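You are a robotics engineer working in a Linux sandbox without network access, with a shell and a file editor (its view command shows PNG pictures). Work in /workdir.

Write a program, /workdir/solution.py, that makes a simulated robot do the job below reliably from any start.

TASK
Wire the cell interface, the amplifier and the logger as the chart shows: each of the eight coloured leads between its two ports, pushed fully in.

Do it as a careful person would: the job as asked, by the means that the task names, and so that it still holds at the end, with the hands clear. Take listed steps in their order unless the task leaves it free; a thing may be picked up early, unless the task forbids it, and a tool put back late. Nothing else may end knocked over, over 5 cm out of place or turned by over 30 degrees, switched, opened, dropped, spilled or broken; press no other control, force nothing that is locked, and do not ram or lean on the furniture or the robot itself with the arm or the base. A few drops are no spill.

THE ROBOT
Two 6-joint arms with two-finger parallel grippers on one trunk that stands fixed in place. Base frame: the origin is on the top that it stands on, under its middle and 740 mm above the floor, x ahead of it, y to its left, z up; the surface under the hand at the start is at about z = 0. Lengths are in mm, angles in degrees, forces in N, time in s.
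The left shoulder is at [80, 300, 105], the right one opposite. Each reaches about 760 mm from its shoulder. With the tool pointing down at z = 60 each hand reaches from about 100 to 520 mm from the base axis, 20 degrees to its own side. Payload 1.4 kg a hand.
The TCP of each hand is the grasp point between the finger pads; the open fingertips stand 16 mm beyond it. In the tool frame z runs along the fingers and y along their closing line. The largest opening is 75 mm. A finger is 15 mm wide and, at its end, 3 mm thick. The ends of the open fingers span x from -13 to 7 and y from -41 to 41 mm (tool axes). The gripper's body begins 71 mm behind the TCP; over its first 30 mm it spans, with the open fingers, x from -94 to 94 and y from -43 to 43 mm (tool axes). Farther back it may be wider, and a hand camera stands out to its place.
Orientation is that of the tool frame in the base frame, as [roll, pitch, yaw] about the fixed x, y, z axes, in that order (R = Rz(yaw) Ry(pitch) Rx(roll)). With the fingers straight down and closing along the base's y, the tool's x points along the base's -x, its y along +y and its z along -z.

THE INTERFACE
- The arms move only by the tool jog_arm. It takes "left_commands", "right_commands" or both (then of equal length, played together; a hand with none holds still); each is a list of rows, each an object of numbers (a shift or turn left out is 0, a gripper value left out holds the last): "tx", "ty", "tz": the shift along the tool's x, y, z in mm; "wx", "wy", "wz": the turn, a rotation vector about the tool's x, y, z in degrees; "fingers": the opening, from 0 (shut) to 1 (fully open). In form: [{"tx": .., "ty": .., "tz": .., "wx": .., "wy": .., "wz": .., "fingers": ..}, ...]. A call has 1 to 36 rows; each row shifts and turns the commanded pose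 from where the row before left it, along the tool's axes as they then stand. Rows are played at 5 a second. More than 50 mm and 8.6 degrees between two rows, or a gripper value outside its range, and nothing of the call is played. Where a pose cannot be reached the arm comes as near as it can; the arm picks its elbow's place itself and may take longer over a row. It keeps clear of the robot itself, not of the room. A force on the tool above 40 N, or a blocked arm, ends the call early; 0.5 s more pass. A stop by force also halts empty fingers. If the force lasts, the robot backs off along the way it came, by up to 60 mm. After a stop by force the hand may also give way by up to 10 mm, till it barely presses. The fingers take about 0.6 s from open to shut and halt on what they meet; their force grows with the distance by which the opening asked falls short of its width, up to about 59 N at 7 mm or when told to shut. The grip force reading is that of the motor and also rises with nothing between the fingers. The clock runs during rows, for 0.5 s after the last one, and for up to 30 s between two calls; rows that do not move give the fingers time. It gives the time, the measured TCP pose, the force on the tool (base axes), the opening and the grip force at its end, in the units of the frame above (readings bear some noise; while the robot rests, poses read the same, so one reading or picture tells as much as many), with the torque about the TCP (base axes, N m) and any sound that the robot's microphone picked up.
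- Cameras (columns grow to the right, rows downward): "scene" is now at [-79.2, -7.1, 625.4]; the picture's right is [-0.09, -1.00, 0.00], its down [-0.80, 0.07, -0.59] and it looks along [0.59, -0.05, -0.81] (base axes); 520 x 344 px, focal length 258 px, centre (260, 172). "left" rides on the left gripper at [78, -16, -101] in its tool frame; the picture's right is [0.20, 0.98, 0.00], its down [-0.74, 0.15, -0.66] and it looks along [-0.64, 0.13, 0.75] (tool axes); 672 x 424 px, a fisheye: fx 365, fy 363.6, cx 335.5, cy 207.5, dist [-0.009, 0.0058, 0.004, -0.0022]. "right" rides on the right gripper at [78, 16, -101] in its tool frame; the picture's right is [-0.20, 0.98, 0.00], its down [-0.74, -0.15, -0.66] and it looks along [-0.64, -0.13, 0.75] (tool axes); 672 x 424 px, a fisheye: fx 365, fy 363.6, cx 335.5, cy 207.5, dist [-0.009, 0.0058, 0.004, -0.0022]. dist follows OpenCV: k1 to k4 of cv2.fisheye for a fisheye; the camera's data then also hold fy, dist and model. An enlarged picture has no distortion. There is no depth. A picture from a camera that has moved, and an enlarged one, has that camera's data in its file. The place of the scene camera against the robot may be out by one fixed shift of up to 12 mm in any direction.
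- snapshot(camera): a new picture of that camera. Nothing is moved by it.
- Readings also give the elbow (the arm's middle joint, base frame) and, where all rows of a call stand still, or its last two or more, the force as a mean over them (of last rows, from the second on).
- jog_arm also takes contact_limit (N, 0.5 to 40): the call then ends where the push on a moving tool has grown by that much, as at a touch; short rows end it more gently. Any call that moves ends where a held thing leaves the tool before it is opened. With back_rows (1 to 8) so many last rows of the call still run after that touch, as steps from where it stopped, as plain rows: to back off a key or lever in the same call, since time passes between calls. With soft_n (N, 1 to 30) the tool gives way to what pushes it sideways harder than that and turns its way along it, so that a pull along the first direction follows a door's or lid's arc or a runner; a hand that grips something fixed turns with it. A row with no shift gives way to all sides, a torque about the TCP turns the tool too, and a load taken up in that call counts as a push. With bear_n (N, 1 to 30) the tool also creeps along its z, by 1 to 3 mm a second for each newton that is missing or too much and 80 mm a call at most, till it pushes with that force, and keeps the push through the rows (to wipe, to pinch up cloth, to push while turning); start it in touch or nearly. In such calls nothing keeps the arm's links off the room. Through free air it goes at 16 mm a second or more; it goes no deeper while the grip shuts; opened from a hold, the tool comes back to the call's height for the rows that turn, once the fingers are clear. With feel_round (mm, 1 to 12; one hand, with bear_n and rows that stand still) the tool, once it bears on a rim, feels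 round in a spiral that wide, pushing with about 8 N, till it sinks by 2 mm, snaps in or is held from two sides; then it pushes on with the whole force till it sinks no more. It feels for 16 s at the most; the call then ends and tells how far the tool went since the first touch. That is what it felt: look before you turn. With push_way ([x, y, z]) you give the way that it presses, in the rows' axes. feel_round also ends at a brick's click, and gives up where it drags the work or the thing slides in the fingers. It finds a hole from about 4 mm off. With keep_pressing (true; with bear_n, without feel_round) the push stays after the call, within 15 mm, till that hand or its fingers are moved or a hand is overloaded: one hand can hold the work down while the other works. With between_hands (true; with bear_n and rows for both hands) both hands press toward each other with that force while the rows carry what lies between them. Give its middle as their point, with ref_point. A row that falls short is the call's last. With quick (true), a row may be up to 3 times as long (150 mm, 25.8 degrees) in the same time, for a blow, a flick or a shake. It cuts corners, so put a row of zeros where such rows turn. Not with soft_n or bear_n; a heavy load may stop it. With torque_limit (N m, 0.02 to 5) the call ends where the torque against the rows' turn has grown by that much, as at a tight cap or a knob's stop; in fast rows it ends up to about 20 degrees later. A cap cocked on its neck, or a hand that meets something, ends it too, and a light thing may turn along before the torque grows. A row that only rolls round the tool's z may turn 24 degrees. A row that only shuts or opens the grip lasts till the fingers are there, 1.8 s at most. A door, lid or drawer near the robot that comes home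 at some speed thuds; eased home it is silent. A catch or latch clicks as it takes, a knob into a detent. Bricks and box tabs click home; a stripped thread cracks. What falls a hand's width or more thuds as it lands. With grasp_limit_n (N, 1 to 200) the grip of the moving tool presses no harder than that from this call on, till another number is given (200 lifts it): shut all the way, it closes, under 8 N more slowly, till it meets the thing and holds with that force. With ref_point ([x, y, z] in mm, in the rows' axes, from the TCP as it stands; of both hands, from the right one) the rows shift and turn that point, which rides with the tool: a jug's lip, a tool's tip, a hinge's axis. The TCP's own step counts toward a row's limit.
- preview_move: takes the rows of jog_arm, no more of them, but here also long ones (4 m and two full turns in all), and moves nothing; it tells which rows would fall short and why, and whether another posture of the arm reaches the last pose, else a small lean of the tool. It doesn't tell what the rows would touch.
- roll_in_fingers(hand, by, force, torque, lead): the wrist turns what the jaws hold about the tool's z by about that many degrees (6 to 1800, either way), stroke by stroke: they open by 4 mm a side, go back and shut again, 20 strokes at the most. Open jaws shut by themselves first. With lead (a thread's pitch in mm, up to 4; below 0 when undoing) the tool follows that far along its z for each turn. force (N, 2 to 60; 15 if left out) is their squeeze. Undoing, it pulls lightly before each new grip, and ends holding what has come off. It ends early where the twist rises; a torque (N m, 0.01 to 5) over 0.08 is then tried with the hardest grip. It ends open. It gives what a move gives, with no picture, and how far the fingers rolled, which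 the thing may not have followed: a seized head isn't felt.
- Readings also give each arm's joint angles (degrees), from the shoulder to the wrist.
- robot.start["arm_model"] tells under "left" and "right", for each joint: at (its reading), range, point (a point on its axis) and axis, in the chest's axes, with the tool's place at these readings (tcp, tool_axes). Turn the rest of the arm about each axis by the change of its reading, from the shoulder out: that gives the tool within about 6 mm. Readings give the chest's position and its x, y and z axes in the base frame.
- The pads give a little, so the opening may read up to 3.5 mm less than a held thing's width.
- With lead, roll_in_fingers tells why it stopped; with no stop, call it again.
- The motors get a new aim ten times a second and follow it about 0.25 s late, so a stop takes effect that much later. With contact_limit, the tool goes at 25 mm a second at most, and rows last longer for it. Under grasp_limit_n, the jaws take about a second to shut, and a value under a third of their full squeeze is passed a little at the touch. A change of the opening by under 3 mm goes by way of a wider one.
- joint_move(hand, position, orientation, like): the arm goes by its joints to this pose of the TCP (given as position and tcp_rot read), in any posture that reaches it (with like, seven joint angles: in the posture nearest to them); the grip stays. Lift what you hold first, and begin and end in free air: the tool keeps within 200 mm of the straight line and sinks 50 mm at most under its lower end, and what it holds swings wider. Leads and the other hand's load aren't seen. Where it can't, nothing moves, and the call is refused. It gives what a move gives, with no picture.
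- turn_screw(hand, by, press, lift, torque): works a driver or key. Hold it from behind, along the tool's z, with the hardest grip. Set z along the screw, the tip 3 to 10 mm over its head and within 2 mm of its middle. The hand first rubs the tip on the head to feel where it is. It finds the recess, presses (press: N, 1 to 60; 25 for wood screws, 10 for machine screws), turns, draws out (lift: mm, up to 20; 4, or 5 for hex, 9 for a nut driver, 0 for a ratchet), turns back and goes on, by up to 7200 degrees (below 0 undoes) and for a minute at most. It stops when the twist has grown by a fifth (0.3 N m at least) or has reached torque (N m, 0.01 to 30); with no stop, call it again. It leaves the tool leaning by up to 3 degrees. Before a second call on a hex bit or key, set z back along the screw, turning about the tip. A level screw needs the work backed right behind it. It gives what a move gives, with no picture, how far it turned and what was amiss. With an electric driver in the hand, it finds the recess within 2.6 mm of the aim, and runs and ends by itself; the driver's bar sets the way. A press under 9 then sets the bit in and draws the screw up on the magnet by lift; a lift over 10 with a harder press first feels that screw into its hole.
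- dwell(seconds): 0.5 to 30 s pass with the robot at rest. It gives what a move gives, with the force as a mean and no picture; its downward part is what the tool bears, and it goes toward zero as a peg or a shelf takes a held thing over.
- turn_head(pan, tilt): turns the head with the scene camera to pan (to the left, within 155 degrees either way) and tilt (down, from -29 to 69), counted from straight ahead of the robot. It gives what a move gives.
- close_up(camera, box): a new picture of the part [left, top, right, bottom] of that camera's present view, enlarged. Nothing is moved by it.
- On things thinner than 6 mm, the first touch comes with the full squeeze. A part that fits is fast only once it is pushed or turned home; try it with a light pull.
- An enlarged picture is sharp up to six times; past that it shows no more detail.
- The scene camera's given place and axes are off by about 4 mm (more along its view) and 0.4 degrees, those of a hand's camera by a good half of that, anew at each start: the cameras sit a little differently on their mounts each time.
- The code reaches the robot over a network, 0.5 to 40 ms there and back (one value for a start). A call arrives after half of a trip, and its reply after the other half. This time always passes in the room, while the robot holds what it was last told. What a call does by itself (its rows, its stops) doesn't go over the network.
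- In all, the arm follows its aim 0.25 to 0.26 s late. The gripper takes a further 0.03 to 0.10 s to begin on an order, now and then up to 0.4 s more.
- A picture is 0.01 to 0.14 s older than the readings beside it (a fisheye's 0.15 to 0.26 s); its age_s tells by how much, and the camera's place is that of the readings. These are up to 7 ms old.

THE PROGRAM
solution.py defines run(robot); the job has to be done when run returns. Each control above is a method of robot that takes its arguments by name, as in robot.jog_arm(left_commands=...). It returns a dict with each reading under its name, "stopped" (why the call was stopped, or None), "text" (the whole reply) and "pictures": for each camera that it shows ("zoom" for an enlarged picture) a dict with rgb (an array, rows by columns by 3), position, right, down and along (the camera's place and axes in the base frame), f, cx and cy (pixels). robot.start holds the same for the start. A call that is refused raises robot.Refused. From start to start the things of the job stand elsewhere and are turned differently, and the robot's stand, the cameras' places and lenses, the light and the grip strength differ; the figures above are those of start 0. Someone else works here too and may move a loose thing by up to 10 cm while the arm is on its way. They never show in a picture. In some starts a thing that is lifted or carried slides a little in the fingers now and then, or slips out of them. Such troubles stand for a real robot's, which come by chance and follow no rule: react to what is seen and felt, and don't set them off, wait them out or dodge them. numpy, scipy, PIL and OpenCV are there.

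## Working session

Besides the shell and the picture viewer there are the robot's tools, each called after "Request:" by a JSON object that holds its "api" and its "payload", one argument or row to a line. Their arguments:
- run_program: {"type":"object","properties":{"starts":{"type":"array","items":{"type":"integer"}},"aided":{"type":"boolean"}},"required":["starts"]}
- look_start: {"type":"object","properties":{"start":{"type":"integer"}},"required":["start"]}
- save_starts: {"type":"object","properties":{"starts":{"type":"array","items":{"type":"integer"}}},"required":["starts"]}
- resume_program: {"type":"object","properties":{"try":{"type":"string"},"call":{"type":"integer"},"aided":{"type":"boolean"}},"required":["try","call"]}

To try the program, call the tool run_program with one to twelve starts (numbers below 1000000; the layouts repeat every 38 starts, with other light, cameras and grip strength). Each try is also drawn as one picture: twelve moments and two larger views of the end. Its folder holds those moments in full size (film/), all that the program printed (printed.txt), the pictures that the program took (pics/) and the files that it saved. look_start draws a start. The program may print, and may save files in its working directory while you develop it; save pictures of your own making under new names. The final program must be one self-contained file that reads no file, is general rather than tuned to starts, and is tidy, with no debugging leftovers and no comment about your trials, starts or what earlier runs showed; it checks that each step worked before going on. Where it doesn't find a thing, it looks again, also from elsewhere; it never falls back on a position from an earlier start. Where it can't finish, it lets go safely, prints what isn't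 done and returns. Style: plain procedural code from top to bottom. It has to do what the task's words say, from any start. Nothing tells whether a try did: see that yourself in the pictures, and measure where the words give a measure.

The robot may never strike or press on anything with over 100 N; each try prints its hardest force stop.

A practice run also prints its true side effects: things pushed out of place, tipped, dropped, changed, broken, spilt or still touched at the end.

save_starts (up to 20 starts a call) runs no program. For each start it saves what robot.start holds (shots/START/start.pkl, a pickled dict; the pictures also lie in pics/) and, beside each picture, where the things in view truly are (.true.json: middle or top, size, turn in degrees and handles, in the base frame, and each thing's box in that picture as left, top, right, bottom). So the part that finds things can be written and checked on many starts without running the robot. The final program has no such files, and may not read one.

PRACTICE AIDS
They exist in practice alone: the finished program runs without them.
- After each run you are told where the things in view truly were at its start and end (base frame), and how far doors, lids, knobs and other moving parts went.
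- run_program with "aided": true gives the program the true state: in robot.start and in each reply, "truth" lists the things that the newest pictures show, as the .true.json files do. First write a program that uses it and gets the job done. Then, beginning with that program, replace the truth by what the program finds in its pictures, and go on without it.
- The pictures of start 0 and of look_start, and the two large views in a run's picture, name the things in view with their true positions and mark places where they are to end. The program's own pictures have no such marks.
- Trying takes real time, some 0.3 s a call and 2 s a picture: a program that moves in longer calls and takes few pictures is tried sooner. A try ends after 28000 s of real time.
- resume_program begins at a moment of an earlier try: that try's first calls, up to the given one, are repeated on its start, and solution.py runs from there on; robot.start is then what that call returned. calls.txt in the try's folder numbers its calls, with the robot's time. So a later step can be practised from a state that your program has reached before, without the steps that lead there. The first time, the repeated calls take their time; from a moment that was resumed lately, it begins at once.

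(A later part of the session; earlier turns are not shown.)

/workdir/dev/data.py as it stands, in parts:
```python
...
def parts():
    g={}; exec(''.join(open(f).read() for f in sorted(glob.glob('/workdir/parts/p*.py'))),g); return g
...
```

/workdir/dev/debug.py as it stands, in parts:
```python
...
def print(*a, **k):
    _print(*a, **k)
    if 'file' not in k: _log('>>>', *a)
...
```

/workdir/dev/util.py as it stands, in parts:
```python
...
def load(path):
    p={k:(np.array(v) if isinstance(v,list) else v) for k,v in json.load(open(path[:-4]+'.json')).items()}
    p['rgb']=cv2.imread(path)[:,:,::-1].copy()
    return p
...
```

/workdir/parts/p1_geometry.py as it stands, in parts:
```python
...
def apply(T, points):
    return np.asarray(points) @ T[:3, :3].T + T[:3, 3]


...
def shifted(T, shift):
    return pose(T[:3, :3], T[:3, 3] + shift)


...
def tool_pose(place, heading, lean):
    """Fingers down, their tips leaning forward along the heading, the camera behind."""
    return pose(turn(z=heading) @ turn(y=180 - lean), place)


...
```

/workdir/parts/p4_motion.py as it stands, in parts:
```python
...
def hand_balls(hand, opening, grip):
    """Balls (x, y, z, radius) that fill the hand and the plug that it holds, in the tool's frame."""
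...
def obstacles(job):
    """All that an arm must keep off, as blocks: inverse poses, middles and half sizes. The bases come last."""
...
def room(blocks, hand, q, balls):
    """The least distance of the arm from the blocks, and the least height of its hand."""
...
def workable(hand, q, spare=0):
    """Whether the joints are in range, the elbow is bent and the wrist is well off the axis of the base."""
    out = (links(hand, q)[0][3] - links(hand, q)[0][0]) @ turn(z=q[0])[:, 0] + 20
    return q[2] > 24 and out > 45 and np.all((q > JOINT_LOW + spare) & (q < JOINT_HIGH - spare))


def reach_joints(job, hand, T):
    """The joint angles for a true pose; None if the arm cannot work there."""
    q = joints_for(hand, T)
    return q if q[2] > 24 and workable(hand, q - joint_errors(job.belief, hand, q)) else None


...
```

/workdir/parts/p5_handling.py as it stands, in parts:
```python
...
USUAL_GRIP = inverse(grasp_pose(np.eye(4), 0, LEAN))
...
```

```bash
cd /workdir; cat parts/p6_plan.py dev/debug.py dev/build.sh dev/pushes.py dev/tops.py dev/sheet.py dev/sub.py dev/data.py dev/mkresume.py
```

```text
# ---------------------------------------------------------------- choosing the next step

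PLUGGING_GRASPS = [(twist, LEAN) for twist in (0, 12, -12, 24, -24)]
ANY_GRASPS = [(twist + back, lean) for twist in (0, 14, -14, 28, -28) for lean in (LEAN, 22, 4) for back in (0, 180)]


def usable_grasps(job, blocks, hand, plug, grasps):
    for twist, lean in grasps:
        T = grasp_pose(plug, twist, lean)
        if fits(job, blocks, hand, [T, hover(T)], hand_balls(hand, opening_for(twist), None), 4.0):
            yield twist, lean


def hands_for(job, blocks, port):
    T = port_pose(job.belief, port)
    poses = [plug @ inverse(USUAL_GRIP) for plug in (staged(T), at_depth(T, FULL_DEPTH + 12))]
    return [hand for hand in SIDE if all(reach_joints(job, hand, T) is not None for T in poses)
            and fits(job, blocks, hand, poses[:1], hand_balls(hand, 24, None))]


def clutter(leads, colour, plug):
    """The share of a plug's surroundings that other leads cover."""
    points = apply(plug, points_of(steps(16, 2), steps(16, 2), [0]))
    return sum(on_table(mask, points).mean() for other, mask in leads.items() if other != colour)


def from_panels(job, point):
    """How far a point lies in front of the rack."""
    local = [apply(inverse(port_pose(job.belief, (box, 0))), point) - box_span(box).mean(0) for box in range(3)]
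    return min(np.linalg.norm(np.maximum(abs(at) - np.diff(box_span(box), axis=0)[0] / 2, 0)[:2])
               for box, at in enumerate(local))


def unfinished(job):
    return [colour for colour, ports in CHART.items() if any(port not in job.seated for port in ports)]


def anchor_of(job, colour):
    """Where the lead leaves its plug that is already in; None if neither is."""
    return next((apply(seat_pose(job, port), [TAIL, 0, 0]) for port in CHART[colour] if port in job.seated), None)


def dragged(plug, stops):
    """Where a plug comes to lie when the other end of its lead is carried through the stops."""
    tail, heading = apply(plug, [TAIL, 0, 0])[:2], heading_of(plug)
    ends = [apply(stop, [TAIL, 0, 0])[:2] for stop in stops]
    for end in np.concatenate([np.linspace(a, b, 15) for a, b in zip(ends, ends[1:])]):
        away = tail - end
        if np.linalg.norm(away) > CABLE + 5:
            tail, heading = end + away / np.linalg.norm(away) * (CABLE + 5), np.degrees(np.arctan2(away[1], away[0]))
    return level_pose([*tail, HALF], heading) @ pose(place=[-TAIL, 0, 0])


def awkwardness(job, blocks, leads, colour, plug, hands):
    """What it will cost to take a plug at this pose to a port that these hands reach."""
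    cost = 500 * clutter(leads, colour, plug) + 1.5 * max(0, 120 - from_panels(job, plug[:3, 3]))
    twists = [abs(grasp[0]) for hand in hands for grasp in usable_grasps(job, blocks, hand, plug, PLUGGING_GRASPS)]
    if twists:
        return cost + 2 * min(twists)
    movable = any(next(usable_grasps(job, blocks, hand, plug, ANY_GRASPS), None) for hand in SIDE)
    return cost + (130 if movable else 500)


def free_spot(job, blocks, leads, colour, hand, grip, near, takers):
    """A free place where this hand can lay a plug down and one of the takers can take it up for plugging."""
    anchor, spots = anchor_of(job, colour), []
    for x, y, heading in points_of(np.arange(170, 330, 25), np.arange(-400, 401, 25), steps(90, 30)):
        spot = level_pose([x, y, HALF], heading)
        if anchor is None or np.linalg.norm(apply(spot, [TAIL, 0, 0]) - anchor) < CABLE - 35:
            turned = abs((heading - heading_of(near) + 180) % 360 - 180)
            spots.append((0.2 * np.linalg.norm(spot[:3, 3] - near[:3, 3]) + 0.3 * turned, spot))
    spots = [(cost + 900 * clutter(leads, colour, spot) + 2 * max(0, 130 - from_panels(job, spot[:3, 3])), spot)
             for cost, spot in spots]
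    for _, spot in sorted(spots, key=lambda pair: pair[0]):
        T = spot @ inverse(grip)
        if fits(job, blocks, hand, [T, hover(T)], hand_balls(hand, 28, None), 10) and any(
                all(next(usable_grasps(job, blocks, taker, spot @ pose(turn(z=off)), PLUGGING_GRASPS[:1]), None)
                    for off in (-25, 25)) for taker in takers):
            return spot
    return None


def plugging_steps(job, blocks, leads, plug, other, hands):
    """The ways to take a plug straight to one of its ports. other: the lead's other loose plug, if seen."""
    ports = [port for port in CHART[plug.colour] if port not in job.seated]
    for port in ports:
        goal = staged(port_pose(job.belief, port))
        for hand in hands[port]:
            ways = [(0, [])]
            if len(ports) == 2 and other is None:
                ways = [(300 - 0.3 * np.linalg.norm(goal[:3, 3] - plug.pose[:3, 3]), [])]
            elif len(ports) == 2:
                rest = hands[ports[1 - ports.index(port)]]
                lanes = [level_pose([x, goal[1, 3], 60], heading_of(plug.pose) / 3) for x in (260, 200)]
                ways = []
                for stops in [[]] + [[lane] for lane in lanes if fits(
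                        job, blocks, hand, [lane @ inverse(USUAL_GRIP)], hand_balls(hand, 14, USUAL_GRIP), 15)]:
                    after = dragged(other.pose, [plug.pose, *stops, goal])
                    ways.append((awkwardness(job, blocks, leads, plug.colour, after, rest) + 25 * len(stops)
                                 + 0.1 * np.linalg.norm(after[:3, 3] - other.pose[:3, 3])
                                 + 0.15 * max(0, CABLE - np.linalg.norm(after[:3, 3] - goal[:3, 3])), stops))
            cost, stops = min(ways, key=lambda way: way[0])
            for twist, lean in usable_grasps(job, blocks, hand, plug.pose, PLUGGING_GRASPS):
                yield SimpleNamespace(cost=cost + 2 * abs(twist), plug=plug, hand=hand, twist=twist, lean=lean,
                                      port=port, stops=stops)


def moving_steps(job, blocks, plug):
    """The ways to take a plug up only to lay it somewhere better."""
    for hand in SIDE:
        for twist, lean in usable_grasps(job, blocks, hand, plug.pose, ANY_GRASPS):
            cost = 260 + 2 * abs((twist + 90) % 180 - 90) + 0.3 * (LEAN - lean)
            yield SimpleNamespace(cost=cost, plug=plug, hand=hand, twist=twist, lean=lean, port=None)


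def choose_step(job, table):
    """A begun lead comes first, then those nearest to the rack, where the finished ones will lie."""
    blocks, leads, options = obstacles(job), table.leads, []
    hands = {port: hands_for(job, blocks, port) for ports in CHART.values() for port in ports if port not in job.seated}
    turns = {}
    for colour in unfinished(job):
        ahead = np.average(TABLE[..., 0], weights=leads[colour] + 1e-9)
        turns[colour] = (1000 - 1.5 * ahead if anchor_of(job, colour) is None else 0) + 120 * job.failures[colour]
    for colour in sorted(turns, key=turns.get):
        if options and turns[colour] > min(option.cost for option in options):
            break
        own = find_plugs(job, table, colour)
        for plug in own:
            other = next((second for second in own if second is not plug), None)
            for option in [*plugging_steps(job, blocks, leads, plug, other, hands), *moving_steps(job, blocks, plug)]:
                option.cost += (turns[colour] + 500 * clutter(leads, colour, plug.pose)
                                + job.chance.uniform(0, 1 + 60 * job.failures[colour]))
                options.append(option)
    for option in sorted(options, key=lambda option: option.cost):
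        plug = option.plug
        option.takers = {hand for port in CHART[plug.colour] for hand in hands.get(port, ())}
        if option.port is None:
            grip = grip_after(plug.pose, option.twist, grasp_pose(plug.pose, option.twist, option.lean))
            option.spot = free_spot(job, blocks, leads, plug.colour, option.hand, grip, plug.pose, option.takers)
        if option.port is not None or option.spot is not None:
            return option
    return None


# ---------------------------------------------------------------- the job

def get_ready(job):
    """Lifts both arms out of the head's view, and finds the cameras' mounts, the wall and the boxes."""
    for hand in SIDE:
        raised = tool_pose(job.aim[hand][:3, 3] + [-20, 0, 65], 0, 20)
        path = sweep(hand, [joints_for(hand, job.aim[hand]), joints_for(hand, raised), PARKED], 42)
        play(job, hand, [forward(hand, q) for q in path], 48, FULL_OPENING)
        measure_mount(job, hand)
    for pan, tilt in ((0, 60), (0, 48), (15, 55), (-15, 55)):
        job.robot.turn_head(pan=pan, tilt=tilt)
        view = table_view(job)
        boxes = find_boxes(view)
        if boxes:
            break
    else:
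        raise Trouble('the three boxes were not found')
    for box, T in boxes.items():
        job.belief[BOXES_AT + 3 * box:][:3] = *T[:2, 3], heading_of(T)
    for box, T in boxes.items():
        seen, information, _ = fit_edges(view, T, disc_outline(range(PORTS[box])), (4, 3, 2, 2), (15, 15, 15, 1, 1, 5))
        learn(job, view, (box, 0), seen, information)
    job.wall = find_wall(view)


def calibrate(job, hand, sights):
    """Looks at ports from several postures, the first from afar, to learn how the arm is off its readings."""
    first = True
    for port, heading, lean, distance in sights:
        ahead = np.array([78, 0, -101]) + distance * np.array([-0.39, 0, 0.92])
        T = tool_pose(port_pose(job.belief, port)[:3, 3], heading, lean) @ pose(place=-ahead)
        if not fits(job, obstacles(job), hand, [T], hand_balls(hand, 0, None), 25):
            continue
        try:
            travel(job, hand, [T], 0)
            picture = hand_view(job, hand, ahead, 200 if first else 160)
            learn(job, picture, port, *sight_port(job, picture, port, port_pose(job.belief, port), 39 if first else 10))
            first = False
        except Trouble as trouble:
            print(f'calibrating the {hand} arm: {trouble}')
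    park(job, hand)
    if first:
        raise Trouble(f'the {hand} hand does not see the panels')


def withdraw(job, hand):
    """Opens the fingers, lifts the hand clear and parks it."""
    if job.reply[hand + '_gripper_width'] < 20:
        set_fingers(job, hand, 24)
    job.grip[hand] = None
    T = where(job, hand)
    if T[2, 3] < 80:
        move(job, hand, [hover(T)], 14, rest=0, free=False)
    park(job, hand)
    while job.lessons:
        learn(job, *job.lessons.pop())


def do_step(job, step, leads):
    colour, hand = step.plug.colour, step.hand
    anchor = anchor_of(job, colour)
    try:
        pick(job, hand, step.plug, step.twist, step.lean, job.chance.uniform(2, 5.5) if job.failures[colour] else 3.2)
        if step.port is None:
            lay_down(job, hand, step.spot, anchor)
            job.failures[colour] += 0.3
        else:
            plug_in(job, hand, colour, step.port, step.stops, anchor)
            job.failures[colour] = 0
    except Trouble as trouble:
        print(f'{colour} lead: {trouble}')
        job.failures[colour] += 1
        if job.grip[hand] is not None and holds_plug(job, hand):
            held = where(job, hand) @ job.grip[hand]
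            spot = free_spot(job, obstacles(job), leads, colour, hand, job.grip[hand], held, step.takers)
            with suppress(Trouble):
                if spot is not None:
                    lay_down(job, hand, spot, anchor)
    withdraw(job, hand)


def run(robot):
    start = robot.start
    job = SimpleNamespace(robot=robot, reply=start, aim={hand: read_pose(start, hand) for hand in SIDE},
                          belief=np.zeros(len(FIRST_DOUBT)), doubt=np.diag(np.square(FIRST_DOUBT)), lessons=[],
                          wall=None, seated={}, grip=dict.fromkeys(SIDE), failures=Counter(),
                          chance=np.random.default_rng(1))
    job.given_mount = {hand: inverse(job.aim[hand]) @ given_pose(start['pictures'][hand]) for hand in SIDE}
    job.mount = dict(job.given_mount)
    try:
        get_ready(job)
        calibrate(job, 'left', [((INTERFACE, 3), -10, 42, 290), ((INTERFACE, 2), 0, 35, 270), ((INTERFACE, 0), 35, 42, 190),
                                ((AMPLIFIER, 1), -40, 30, 190), ((AMPLIFIER, 3), 0, 45, 190)])
        calibrate(job, 'right', [((AMPLIFIER, 4), 15, 42, 290), ((LOGGER, 0), 0, 35, 250), ((LOGGER, 0), -30, 42, 190),
                                 ((AMPLIFIER, 6), 40, 30, 190), ((AMPLIFIER, 3), 0, 45, 190)])
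        for _ in range(45):
            table = survey(job)
            step = choose_step(job, table)
            if step is None or sum(job.failures.values()) > 7:
                break
            do_step(job, step, table.leads)
    except Trouble as trouble:
        print('stopped:', trouble)
    undone = unfinished(job)
    print('not done: ' + ', '.join(undone) if undone else 'all eight leads are plugged in')


# ======== development only ========
import pickle, time, traceback, os, sys
np.set_printoptions(precision=1, suppress=True, linewidth=220)
_LOG = open('log.txt', 'w'); _N = [0]; _JOB = [None]; _CALLS = [0]; _STEP=[0]; _LAST=[None]
def _log(*a):
    job = _JOB[0]
    print('[%d t%.0f]' % (_CALLS[0], job.reply['t'] if job else 0), *a, file=_LOG, flush=True)
def _save(tag, im):
    _N[0] += 1
    cv2.imwrite('d%04d_s%02d_%s.jpg' % (_N[0], _STEP[0], tag), np.ascontiguousarray(im[..., ::-1]), [1, 88])
def _dots(im, picture, P, col):
    for u in pixels(picture, P).clip(-999, 9999): cv2.circle(im, (int(round(u[0] * 4)), int(round(u[1] * 4))), 4, col, -1, shift=2)
def _wrap(name):
    def deco(f):
        g = globals()[name]
        globals()[name] = lambda *a, **k: f(g, *a, **k)
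    return deco
_print = print
def print(*a, **k):
    _print(*a, **k)
    if 'file' not in k: _log('>>>', *a)
@_wrap('fit_edges')
def _(g, picture, start, outline, *a, **k):
    r = g(picture, start, outline, *a, **k); _LAST[0] = r[2]; _OUT[0] = apply(r[0], outline[0])
    return r
_OUT = [None]; _PICS = []
def _mark(P, v): _PICS[-1].setdefault('fits', []).append((P, v))
def _plug(picture, T): return apply(T, plug_outline(eye_of(picture, T), 0.6)[0])
@_wrap('fit_plug')
def _(g, job, picture, *a):
    r = g(job, picture, *a)
    if r[0] > picture.get('score', 0): picture['score'] = r[0]; picture['plug'] = r[1]
    return r
def _flush():
    while _PICS:
        p = _PICS.pop(0); im = (p['rgb'] * min(3, 110 / np.median(p['rgb']))).clip(0, 255).astype(np.uint8)
        if 'plug' in p: p.setdefault('fits', []).append((_plug(p, p['plug']), p['score']))
        for P, share in p.get('fits', []): _dots(im, p, P[::2], (0, 255, 0))
        cv2.putText(im, '%d %s %s' % (p['call'], p['by'], ' '.join('%.2f' % s for _, s in p.get('fits', []))), (5, 660), 0, 1.1, (255, 255, 0), 2)
        _save(p['by'], im)
        pickle.dump({k: v for k, v in p.items() if k not in ('rgb', 'fits')}, open('d%04d.pkl' % _N[0], 'wb'))
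@_wrap('hand_view')
def _(g, job, hand, point, half):
    _flush(); p = g(job, hand, point, half); by = sys._getframe(2).f_code.co_name
    p['by'] = sys._getframe(3).f_code.co_name if by == 'look_down' else by; p['call'] = _CALLS[0]; _PICS.append(p)
    return p
def _keep(name, args):
    _PICS[-1].setdefault('args', []).append((name, args, {k: v for k, v in vars(_JOB[0]).items() if k in ('belief', 'mount', 'wall')} | {'seated': dict(_JOB[0].seated), 'reply': {k: v for k, v in _JOB[0].reply.items() if 'width' in k}}))
@_wrap('sight_port')
def _(g, job, picture, port, expected, reach, plugs=()):
    _keep('sight_port', (port, expected, reach, plugs))
    r = g(job, picture, port, expected, reach, plugs); _mark(_OUT[0], _LAST[0]); picture['pshare'] = _LAST[0]
    if reach > 6: _log('  port', port, 'off', to_vector(inverse(port_pose(job.belief, port)) @ r[0]), 'share %.2f' % _LAST[0])
    return r
@_wrap('sight_lying_plug')
def _(g, job, picture, plug):
    _keep('sight_lying_plug', (plug,))
    try: return g(job, picture, plug)
    finally: _log('  lying off', to_vector(inverse(plug.pose) @ picture['plug']), 'score %.2f' % picture['score'])
@_wrap('sight_held_plug')
def _(g, job, picture, grip):
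    _keep('sight_held_plug', (grip,))
    T = g(job, picture, grip); _HELD[0] = _LAST[0]; _mark(_OUT[0], _LAST[0])
    return T
_HELD = [0]
@_wrap('sight_both')
def _(g, job, hand, port, last, reach):
    grip = job.grip[hand]; r = g(job, hand, port, last, reach)
    _log('  tip', r[1], 'rot', to_vector(inverse(r[0]) @ where(job, hand) @ job.grip[hand])[3:], 'slip', to_vector(inverse(grip) @ job.grip[hand])[[0, 1, 2, 4]], 'sh %.2f %.2f' % (_HELD[0], _LAST[0]))
    return r
@_wrap('press')
def _(g, job, hand, seen, depth, force, pace=6):
    r = g(job, hand, seen, depth, force, pace); y = job.reply
    v = inverse(seen) @ where(job, hand) @ job.grip[hand]
    _log('  PRESS', depth, force, 'SNAP' if r else '', 'read', apply(v, [TIP, 0, 0]), to_vector(v)[3:], 'F', np.array(y[hand + '_ft_force']) @ seen[:3, :3])
    return r
_MAX = [8]
@_wrap('do_step')
def _(g, *a):
    g(*a); _MAX[0] -= 1
    if not _MAX[0]: survey(a[0]); raise Trouble('enough')
@_wrap('inspect')
def _(g, job, hand, port):
    r = g(job, hand, port); _log('  seated', port, 'depth %.2f' % r[1], 'score %.2f' % _PICS[-1].get('score', 0), r[0] is not None and to_vector(inverse(job.lessons[-1][2]) @ r[0])[1:])
    return r
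@_wrap('grasp')
def _(g, job, hand, plug, twist, lean, gap):
    try: g(job, hand, plug, twist, lean, gap)
    finally: _log('  shut', job.reply[hand + '_gripper_width'], 'off', to_vector(inverse(grasp_pose(plug, twist, lean, gap)) @ where(job, hand))[:3], 'z %.1f' % plug[2, 3])
@_wrap('learn')
def _(g, job, picture, *a):
    _JOB[0] = job; g(job, picture, *a)
@_wrap('measure_mount')
def _(g, job, hand):
    _JOB[0] = job; g(job, hand); _log('mount', hand, job.mount[hand][:3, 3] - job.given_mount[hand][:3, 3])
@_wrap('calibrate')
def _(g, job, hand, *a):
    g(job, hand, *a); _log('belief', hand, job.belief[ARM_AT[hand]:][:18], 'scene', job.belief[36:42], 'boxes', job.belief[42:], 'wall', job.wall)
@_wrap('table_view')
def _(g, job):
    _flush(); _STEP[0] += 1; call = _CALLS[0]; v = g(job)
    im = sample(v['rgb'], pixels(v, TABLE))[::-1, ::-1]
    _save('top', (im * min(3, 110 / np.median(im))).clip(0, 255).astype(np.uint8))
    cv2.imwrite('view%02d.jpg' % _STEP[0], v['rgb'][..., ::-1], [1, 97])
    pickle.dump(dict(view={k: x for k, x in v.items() if k != 'rgb'}, job={k: x for k, x in vars(job).items() if k not in ('robot', 'reply', 'lessons')}, call=call, step=_STEP[0]), open('view%02d.pkl' % _STEP[0], 'wb'))
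    return v
_FOUND = []
@_wrap('find_plugs')
def _(g, *a):
    r = g(*a); _FOUND.extend(r); return r
@_wrap('choose_step')
def _(g, job, table):
    _FOUND.clear(); t = time.process_time(); s = g(job, table)
    _log('== step', _STEP[0], 'seated', len(job.seated), 'plugs', ' '.join('%s(%.0f,%.0f,%.0f|%.2f)' % (p.colour[:3], *p.pose[:2, 3], heading_of(p.pose), p.score) for p in _FOUND))
    if s: _log('   -> s%d' % _STEP[0], s.plug.colour, s.plug.pose[:2, 3].round(), round(heading_of(s.plug.pose)), s.hand, 'grasp', s.twist, s.lean, 'cost %.0f' % s.cost, ('port %s via %s' % (s.port, [x[:2, 3].round().tolist() for x in s.stops])) if s.port else 'MOVE to %s %.0f' % (s.spot[:2, 3], heading_of(s.spot)), 'cpu %.1f' % (time.process_time() - t))
    return s
class _Robot:
    def __init__(self, robot): self.r = robot
    def __getattr__(self, name):
        f = getattr(self.r, name)
        if name in ('start', 'Refused'): return f
        def call(**k):
            _CALLS[0] += 1; r = f(**k)
            if r.get('heard') and 'snap' != str(r['heard']): _log('HEARD', r['heard'])
            if name == 'jog_arm' and ('short' in r['text'] or 'reach' in r['text']): _log('TEXT', [l for l in r['text'].split('\n') if 'short' in l or 'reach' in l])
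            if 'feel_round' in k: _log('FEEL', str(r['stopped'])[:90])
            if name == 'jog_arm' and r['stopped'] and 'feel_round' not in k: _log('STOP', r['stopped'][:110])
            return r
        return call
@_wrap('run')
def _(g, robot):
    t = time.time()
    try: g(_Robot(robot))
    except Exception: _log(traceback.format_exc()); raise
    finally:
        _flush(); _log('end; real %.0f s, cpu %.0f s' % (time.time() - t, time.process_time()), 'boxes', _JOB[0].belief[42:])
#!/bin/bash
cd /workdir
if [ "$1" = final ]; then cat parts/p*.py > solution.py; else cat parts/p*.py dev/debug.py $1 > solution.py; fi
python -c "import ast;ast.parse(open('solution.py').read())" && wc -l solution.py
import sys,re,glob
for d in sys.argv[1:]:
    print('==',d); line=''
    for l in open(d+'/log.txt'):
        if '   -> s' in l:
            if line: print(line)
            m=re.search(r'\[(\d+) t(\d+)\].*-> (s\d+) (\w+) .*(left|right) grasp (\S+) .*?(port \(\d, \d\)|MOVE)',l); line='%s %s %s %s g%s %s:'%(m[1],m[3],m[4][:3],m[5][0],m[6],m[7].replace('port ',''))
        elif 'PRESS' in l:
            m=re.search(r'PRESS (\S+) (\S+) (SNAP)? ?read \[(.*?)\] .* F \[(.*?)\]',l); r=[float(x) for x in m[4].split()]; F=[float(x) for x in m[5].split()]
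            line+=' |%s%s %.0f(%.0f,%.0f)'%(m[2],'*' if m[3] else '',r[0],-F[0],F[2])
        elif 'seated (' in l: line+=' => '+l.split('depth')[1].split('[')[0].strip()
        elif '>>>' in l or 'STOP' in l or 'FEEL' in l or 'HEARD' in l: line+=' '+l.split(']',1)[1].strip()[:90]
    print(line)
# usage: tops.py run cols y0 y1 steps...
import sys,glob,cv2
sys.path.insert(0,'/workdir/dev')
from util import *
d,n,y0,y1=sys.argv[1],int(sys.argv[2]),int(sys.argv[3]),int(sys.argv[4])
ims=[]
for s in sys.argv[5:]:
    im=cv2.imread(glob.glob(d+'/d*_s%02d_top.jpg'%int(s))[0])[40:,780-y1:780-y0,::-1].copy()
    cv2.putText(im,'s'+s,(5,25),0,0.9,(255,255,0),2); ims.append(im)
g=grid(ims,n); k=min(1,1600/g.shape[1])
save('/workdir/tmp/a.jpg',cv2.resize(g,None,fx=k,fy=k,interpolation=cv2.INTER_AREA))
# usage: sheet.py run_dir n size idx...   (contact sheet of debug pictures by their call numbers)
import sys,glob,pickle,cv2,numpy as np
sys.path.insert(0,'/workdir/dev')
from util import *
d=sys.argv[1]; n=int(sys.argv[2]); size=int(sys.argv[3]); calls=[int(a) for a in sys.argv[4:]]
by={}
for f in sorted(glob.glob(d+'/d*.pkl')):
    p=pickle.load(open(f,'rb')); by[p['call']]=glob.glob(f[:-4]+'_*.jpg')[0]
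save('/workdir/tmp/a.jpg',grid([cv2.imread(by[c])[...,::-1] for c in calls],n,size))
def sub(f,a,b):
    f='/workdir/parts/'+{'1':'p1_geometry','2':'p2_edges','3':'p3_belief','4':'p4_motion','5':'p5_handling','6':'p6_plan'}[str(f)]+'.py' if len(str(f))==1 else f
    s=open(f).read(); assert s.count(a)==1,(f,s.count(a),a); open(f,'w').write(s.replace(a,b))

def between(f,a,b,new):
    import glob
    f=glob.glob('/workdir/parts/p%s_*.py'%f)[0]; s=open(f).read(); i=s.index(a); j=s.index(b,i) if b else len(s); open(f,'w').write(s[:i]+new+s[j:])
import sys,glob,pickle,os,json
sys.path.insert(0,'/workdir/dev')
from util import *
from types import SimpleNamespace
def parts():
    g={}; exec(''.join(open(f).read() for f in sorted(glob.glob('/workdir/parts/p*.py'))),g); return g
def pictures(run,by=None):
    """debug pictures of a run with their raw rgb"""
    zs={}
    for f in glob.glob(run+'/pics/*_zoom.json'):
        j=json.load(open(f)); zs.setdefault((tuple(np.round(j['position'],1)),tuple(np.round(j['along'],3))),[]).append(f[:-5]+'.png')
    out=[]; used={}
    for f in sorted(glob.glob(run+'/d*.pkl')):
        p=pickle.load(open(f,'rb'))
        if by and p['by'] not in by: continue
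        key=(tuple(np.round(p['position'],1)),tuple(np.round(p['along'],3)))
        if key not in zs: continue
        p['file']=sorted(zs[key])[0]; p['run']=run; out.append(p)
    return out
def rgb(p):
    p['rgb']=cv2.imread(p['file'])[...,::-1].copy(); return p
def bright(im,to=110): return (im*min(4,to/np.median(im))).clip(0,255).astype(np.uint8)
# usage: mkresume.py run_dir call expfile : builds solution.py with the job state of that moment embedded
import sys,glob,pickle,base64,subprocess
d,call,exp=sys.argv[1],int(sys.argv[2]),sys.argv[3]
job=None
for f in sorted(glob.glob(d+'/view*.pkl')):
    v=pickle.load(open(f,'rb'))
    if v['call']<=call: job=v['job']
info={}
for f in sorted(glob.glob(d+'/d*.pkl')):
    p=pickle.load(open(f,'rb'))
    if p['call']<=call:
        for name,args,st in p.get('args',[]): info[name]=args
import json
start={h:json.load(open(d+'/pics/000_%s.json'%h)) for h in ('left','right')}
blob=base64.b64encode(pickle.dumps((job,info,start))).decode()
open('/workdir/tmp/extra.py','w').write('''
import base64
def restore(robot, exact=False):
    state, info, first = pickle.loads(base64.b64decode(%r))
    r = _Robot(robot); _CALLS[0] = %d
    job = SimpleNamespace(**state); job.robot, job.reply, job.lessons = r, robot.dwell(seconds=0.5) if 'left_position' not in robot.start else robot.start, []
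    if not exact: job.aim = {hand: read_pose(job.reply, hand) for hand in SIDE}
    _JOB[0] = job
    class R(_Robot):
        start = dict(pictures={h: dict(p, rgb=np.zeros((424, 672, 3), np.uint8)) for h, p in first.items()})
    job.robot = R(robot)
    return job, info
'''%(blob,call)+open(exp).read())
subprocess.run(['/workdir/dev/build.sh','/workdir/tmp/extra.py'])
```

```bash
cd /workdir; ls runs; python dev/tops.py runs/017_start0 2 -520 620 1 5 7 9; ls runs/017_start0 | head -30; cat dev/util.py
```

```text
002_start1
004_start0
005_start0
006_start0
007_start0
008_start0
009_start0
010_start36
011_start0
011_start1
011_start10
011_start12
011_start15
011_start2
011_start22
011_start26
011_start33
011_start36
011_start37
011_start6
012_start0
012_start12
012_start36
013_start0
013_start12
013_start36
014_start36
015_start0
015_start1
015_start12
015_start2
015_start36
015_start6
016_start0
016_start1
016_start12
016_start2
016_start36
016_start6
017_start0
017_start10
017_start12
017_start15
017_start36
017_start6
calls.txt
d0001.pkl
d0001_s00_measure_mount.jpg
d0002.pkl
d0002_s00_measure_mount.jpg
d0003_s01_top.jpg
d0004.pkl
d0004_s01_calibrate.jpg
d0005.pkl
d0005_s01_calibrate.jpg
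d0006.pkl
d0006_s01_calibrate.jpg
d0007.pkl
d0007_s01_calibrate.jpg
d0008.pkl
d0008_s01_calibrate.jpg
d0009.pkl
d0009_s01_calibrate.jpg
d0010.pkl
d0010_s01_calibrate.jpg
d0011.pkl
d0011_s01_calibrate.jpg
d0012_s02_top.jpg
d0013.pkl
d0013_s02_pick.jpg
d0014.pkl
d0014_s02_sight_both.jpg
d0015.pkl
d0015_s02_sight_both.jpg
d0016.pkl
import sys,json,pickle,glob
sys.path.insert(0,'/workdir/dev')
import numpy as np, cv2
np.set_printoptions(precision=2,suppress=True,linewidth=200)
def load(path):
    p={k:(np.array(v) if isinstance(v,list) else v) for k,v in json.load(open(path[:-4]+'.json')).items()}
    p['rgb']=cv2.imread(path)[:,:,::-1].copy()
    return p
def save(path,rgb): cv2.imwrite(path,np.ascontiguousarray(np.clip(rgb,0,255).astype(np.uint8)[...,::-1] if rgb.ndim==3 else np.clip(rgb,0,255).astype(np.uint8)))
def grid(ims,n,size=None):
    ims=[np.clip(i,0,255).astype(np.uint8) for i in ims]
    ims=[np.dstack([i]*3) if i.ndim==2 else i for i in ims]
    if size: ims=[cv2.resize(i,None,fx=size/max(i.shape[:2]),fy=size/max(i.shape[:2]),interpolation=cv2.INTER_AREA) for i in ims]
    h=max(i.shape[0] for i in ims); w=max(i.shape[1] for i in ims)
    out=np.zeros((h*((len(ims)+n-1)//n),w*n,3),np.uint8)
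    for k,i in enumerate(ims): out[k//n*h:k//n*h+i.shape[0],k%n*w:k%n*w+i.shape[1]]=i
    return out
```

View /workdir/tmp/a.jpg

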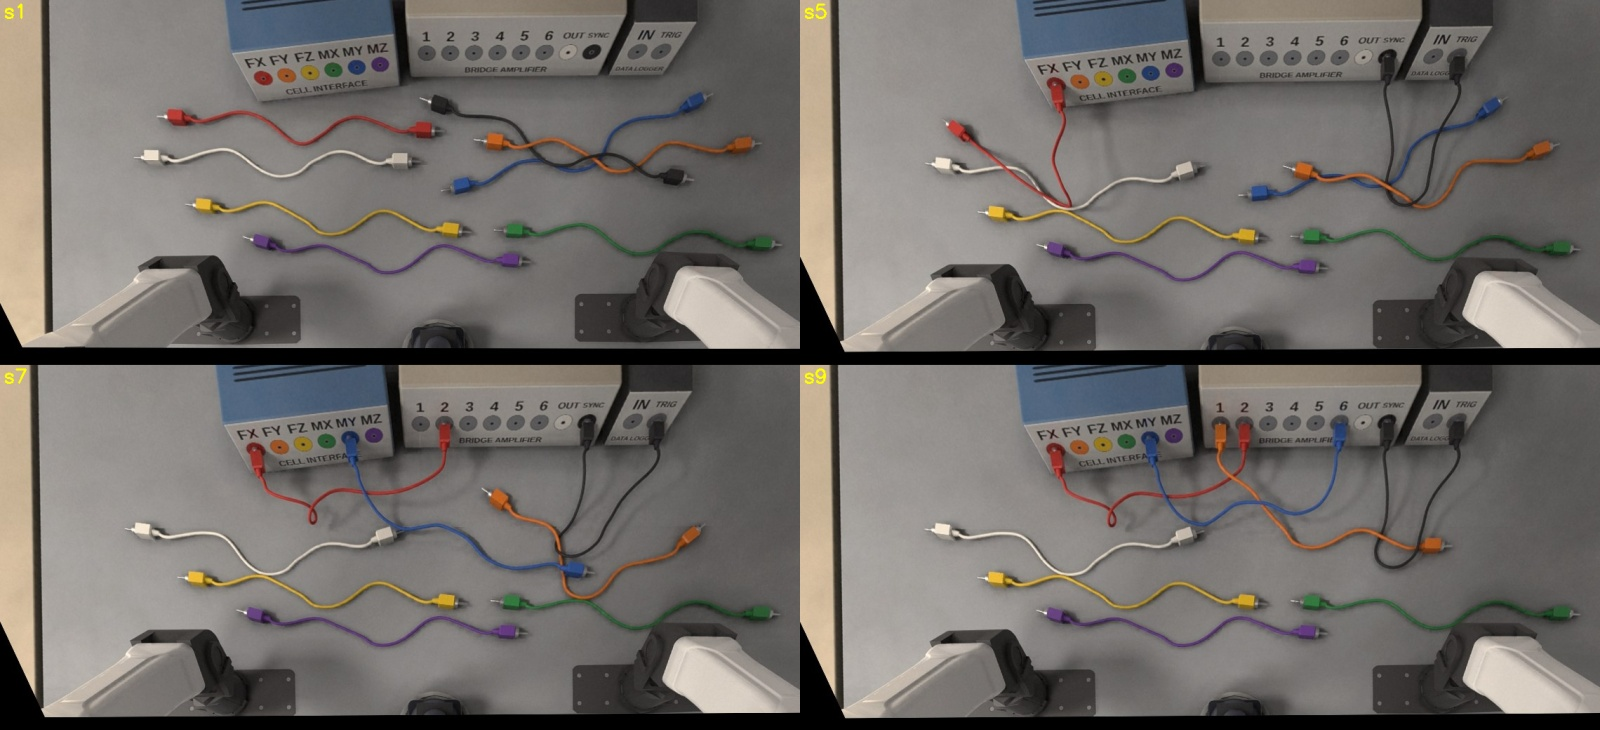

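```bash
cd /workdir; cat > dev/r1.py <<'E'
import sys; sys.path.insert(0,'/workdir/dev')
from data import *
g=parts(); globals().update(g)
import time
v=pickle.load(open('runs/017_start0/view02.pkl','rb')); job=SimpleNamespace(**v['job'])
print(job.belief[42:], job.wall)
blocks=obstacles(job); balls=hand_balls('left',14,USUAL_GRIP)
t=time.time()
for z in (430,330,230):
  print('z',z)
  for x in range(380,100,-40):
    row=''
    for y in range(640,-320,-40):
        ok=[]
        for lean in (20,42,60,80,100,120):
            for dh in (0,-40,40,-70,70):
                heading=np.degrees(np.arctan2(y-300,x-60))+dh
                T=tool_pose((0,0,0),heading,lean); T=shifted(T,np.array([x,y,z])-apply(T@USUAL_GRIP,[-50,0,0]))
                q=reach_joints(job,'left',T)
                if q is not None and workable('left',q,5) and room(blocks,'left',q,balls)[0]>20: ok.append((lean,dh))
        row+='%4s'%(('%d%s'%(ok[0][0],'' if any(o[1]==0 for o in ok) else '*')) if ok else '.')
    print(x,row)
print('   ',''.join('%4d'%y for y in range(640,-320,-40)), time.time()-t)
E
python dev/r1.py
```

```text
[ 372.07  240.84    7.01  407.17   18.63    0.88  409.17 -266.68    0.94] -635.0
z 430
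380   80  80  80  80  80  80  80  80  80  80  80  80  80  80  80  80  80  80 100 100 100 100 120 120
340   80  80  80  80  80  80  80  80  80  80  80  80  80  80  80  80  80  80  80 100 100 100 100 120
300   80  80  80  80  80  80  80  80  80  80  80  80  80  80  80  80  80  80  80 100 100 100 100 120
260   80  80  80  80  80  80  80  80  80  80  80  80  80  80  80  80  80  80  80  80 100 100 100 120
220   80  80  80  80  80  80  80   .   .   .   .  80  80  80  80  80  80  80  80  80 100 100 100 100
180   80  80  80  80  80  80   .   .   .   .   .   .  80  80  80  80  80  80  80  80  80 100 100 100
140   80  80  80  80  80   .   .   .   .   .   .   .   .  80  80  80  80  80  80 100100*100*100*120*
z 330
380   60  60  60  60  60  60  60  60  60  60  60  60  60  60  60  60  60  60  80  80  80  80 100 100
340   60  60  60  60  60  60  60  60  60  60  60  60  60  60  60  60  60  60  60  80  80  80 100 100
300   60  60  60  60  60  60  60  60  60  60  60  60  60  60  60  60  60  60  60  80  80  80  80 100
260   60  60  60  60  60  60  60  60  60  60  60  60  60  60  60  60  60  60  60  60  80  80  80 100
220   60  60  60  60  60  60  60  60  60  60  60  60  60  60  60  60  60  60  60  60  80  80  80  80
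180   60  60  60  60  60  60  60  60   .   .  60  60  60  60  60  60  60  60  60  60  60  80  80  80
140   60  60  60  60  60  60   .   .   .   .   .   .  60  60  60  60  60  60  60  60 80* 80* 80*100*
z 230
380   42  42  42  42  42  42  42  42  42  42  42  42  42  42  42  42  42  42  60  60  60  80  80  80
340   42  42  42  42  42  42  42  42  42  42  42  42  42  42  42  42  42  42  42  60  60  60  80  80
300   42  42  42  42  42  42  42  42  42  42  42  42  42  42  42  42  42  42  42  42  60  60  80  80
260   42  42  42  42  42  42  42  42  42  42  42  42  42  42  42  42  42  42  42  42  60  60  60  80
220   42  42  42  42  42  42  42  42  42  42  42  42  42  42  42  42  42  42  42  42  60  60  60  80
180   42  42  42  42  42  42  42  42  42  42  42  42  42  42  42  42  42  42  42  42  42  60  60  80
140   42  42  42  42  42  42  42  42  42  42  42  42  42  42  42  42  42  42  42  42 60* 60* 80* 80*
     640 600 560 520 480 440 400 360 320 280 240 200 160 120  80  40   0 -40 -80-120-160-200-240-280 9.518897294998169
```

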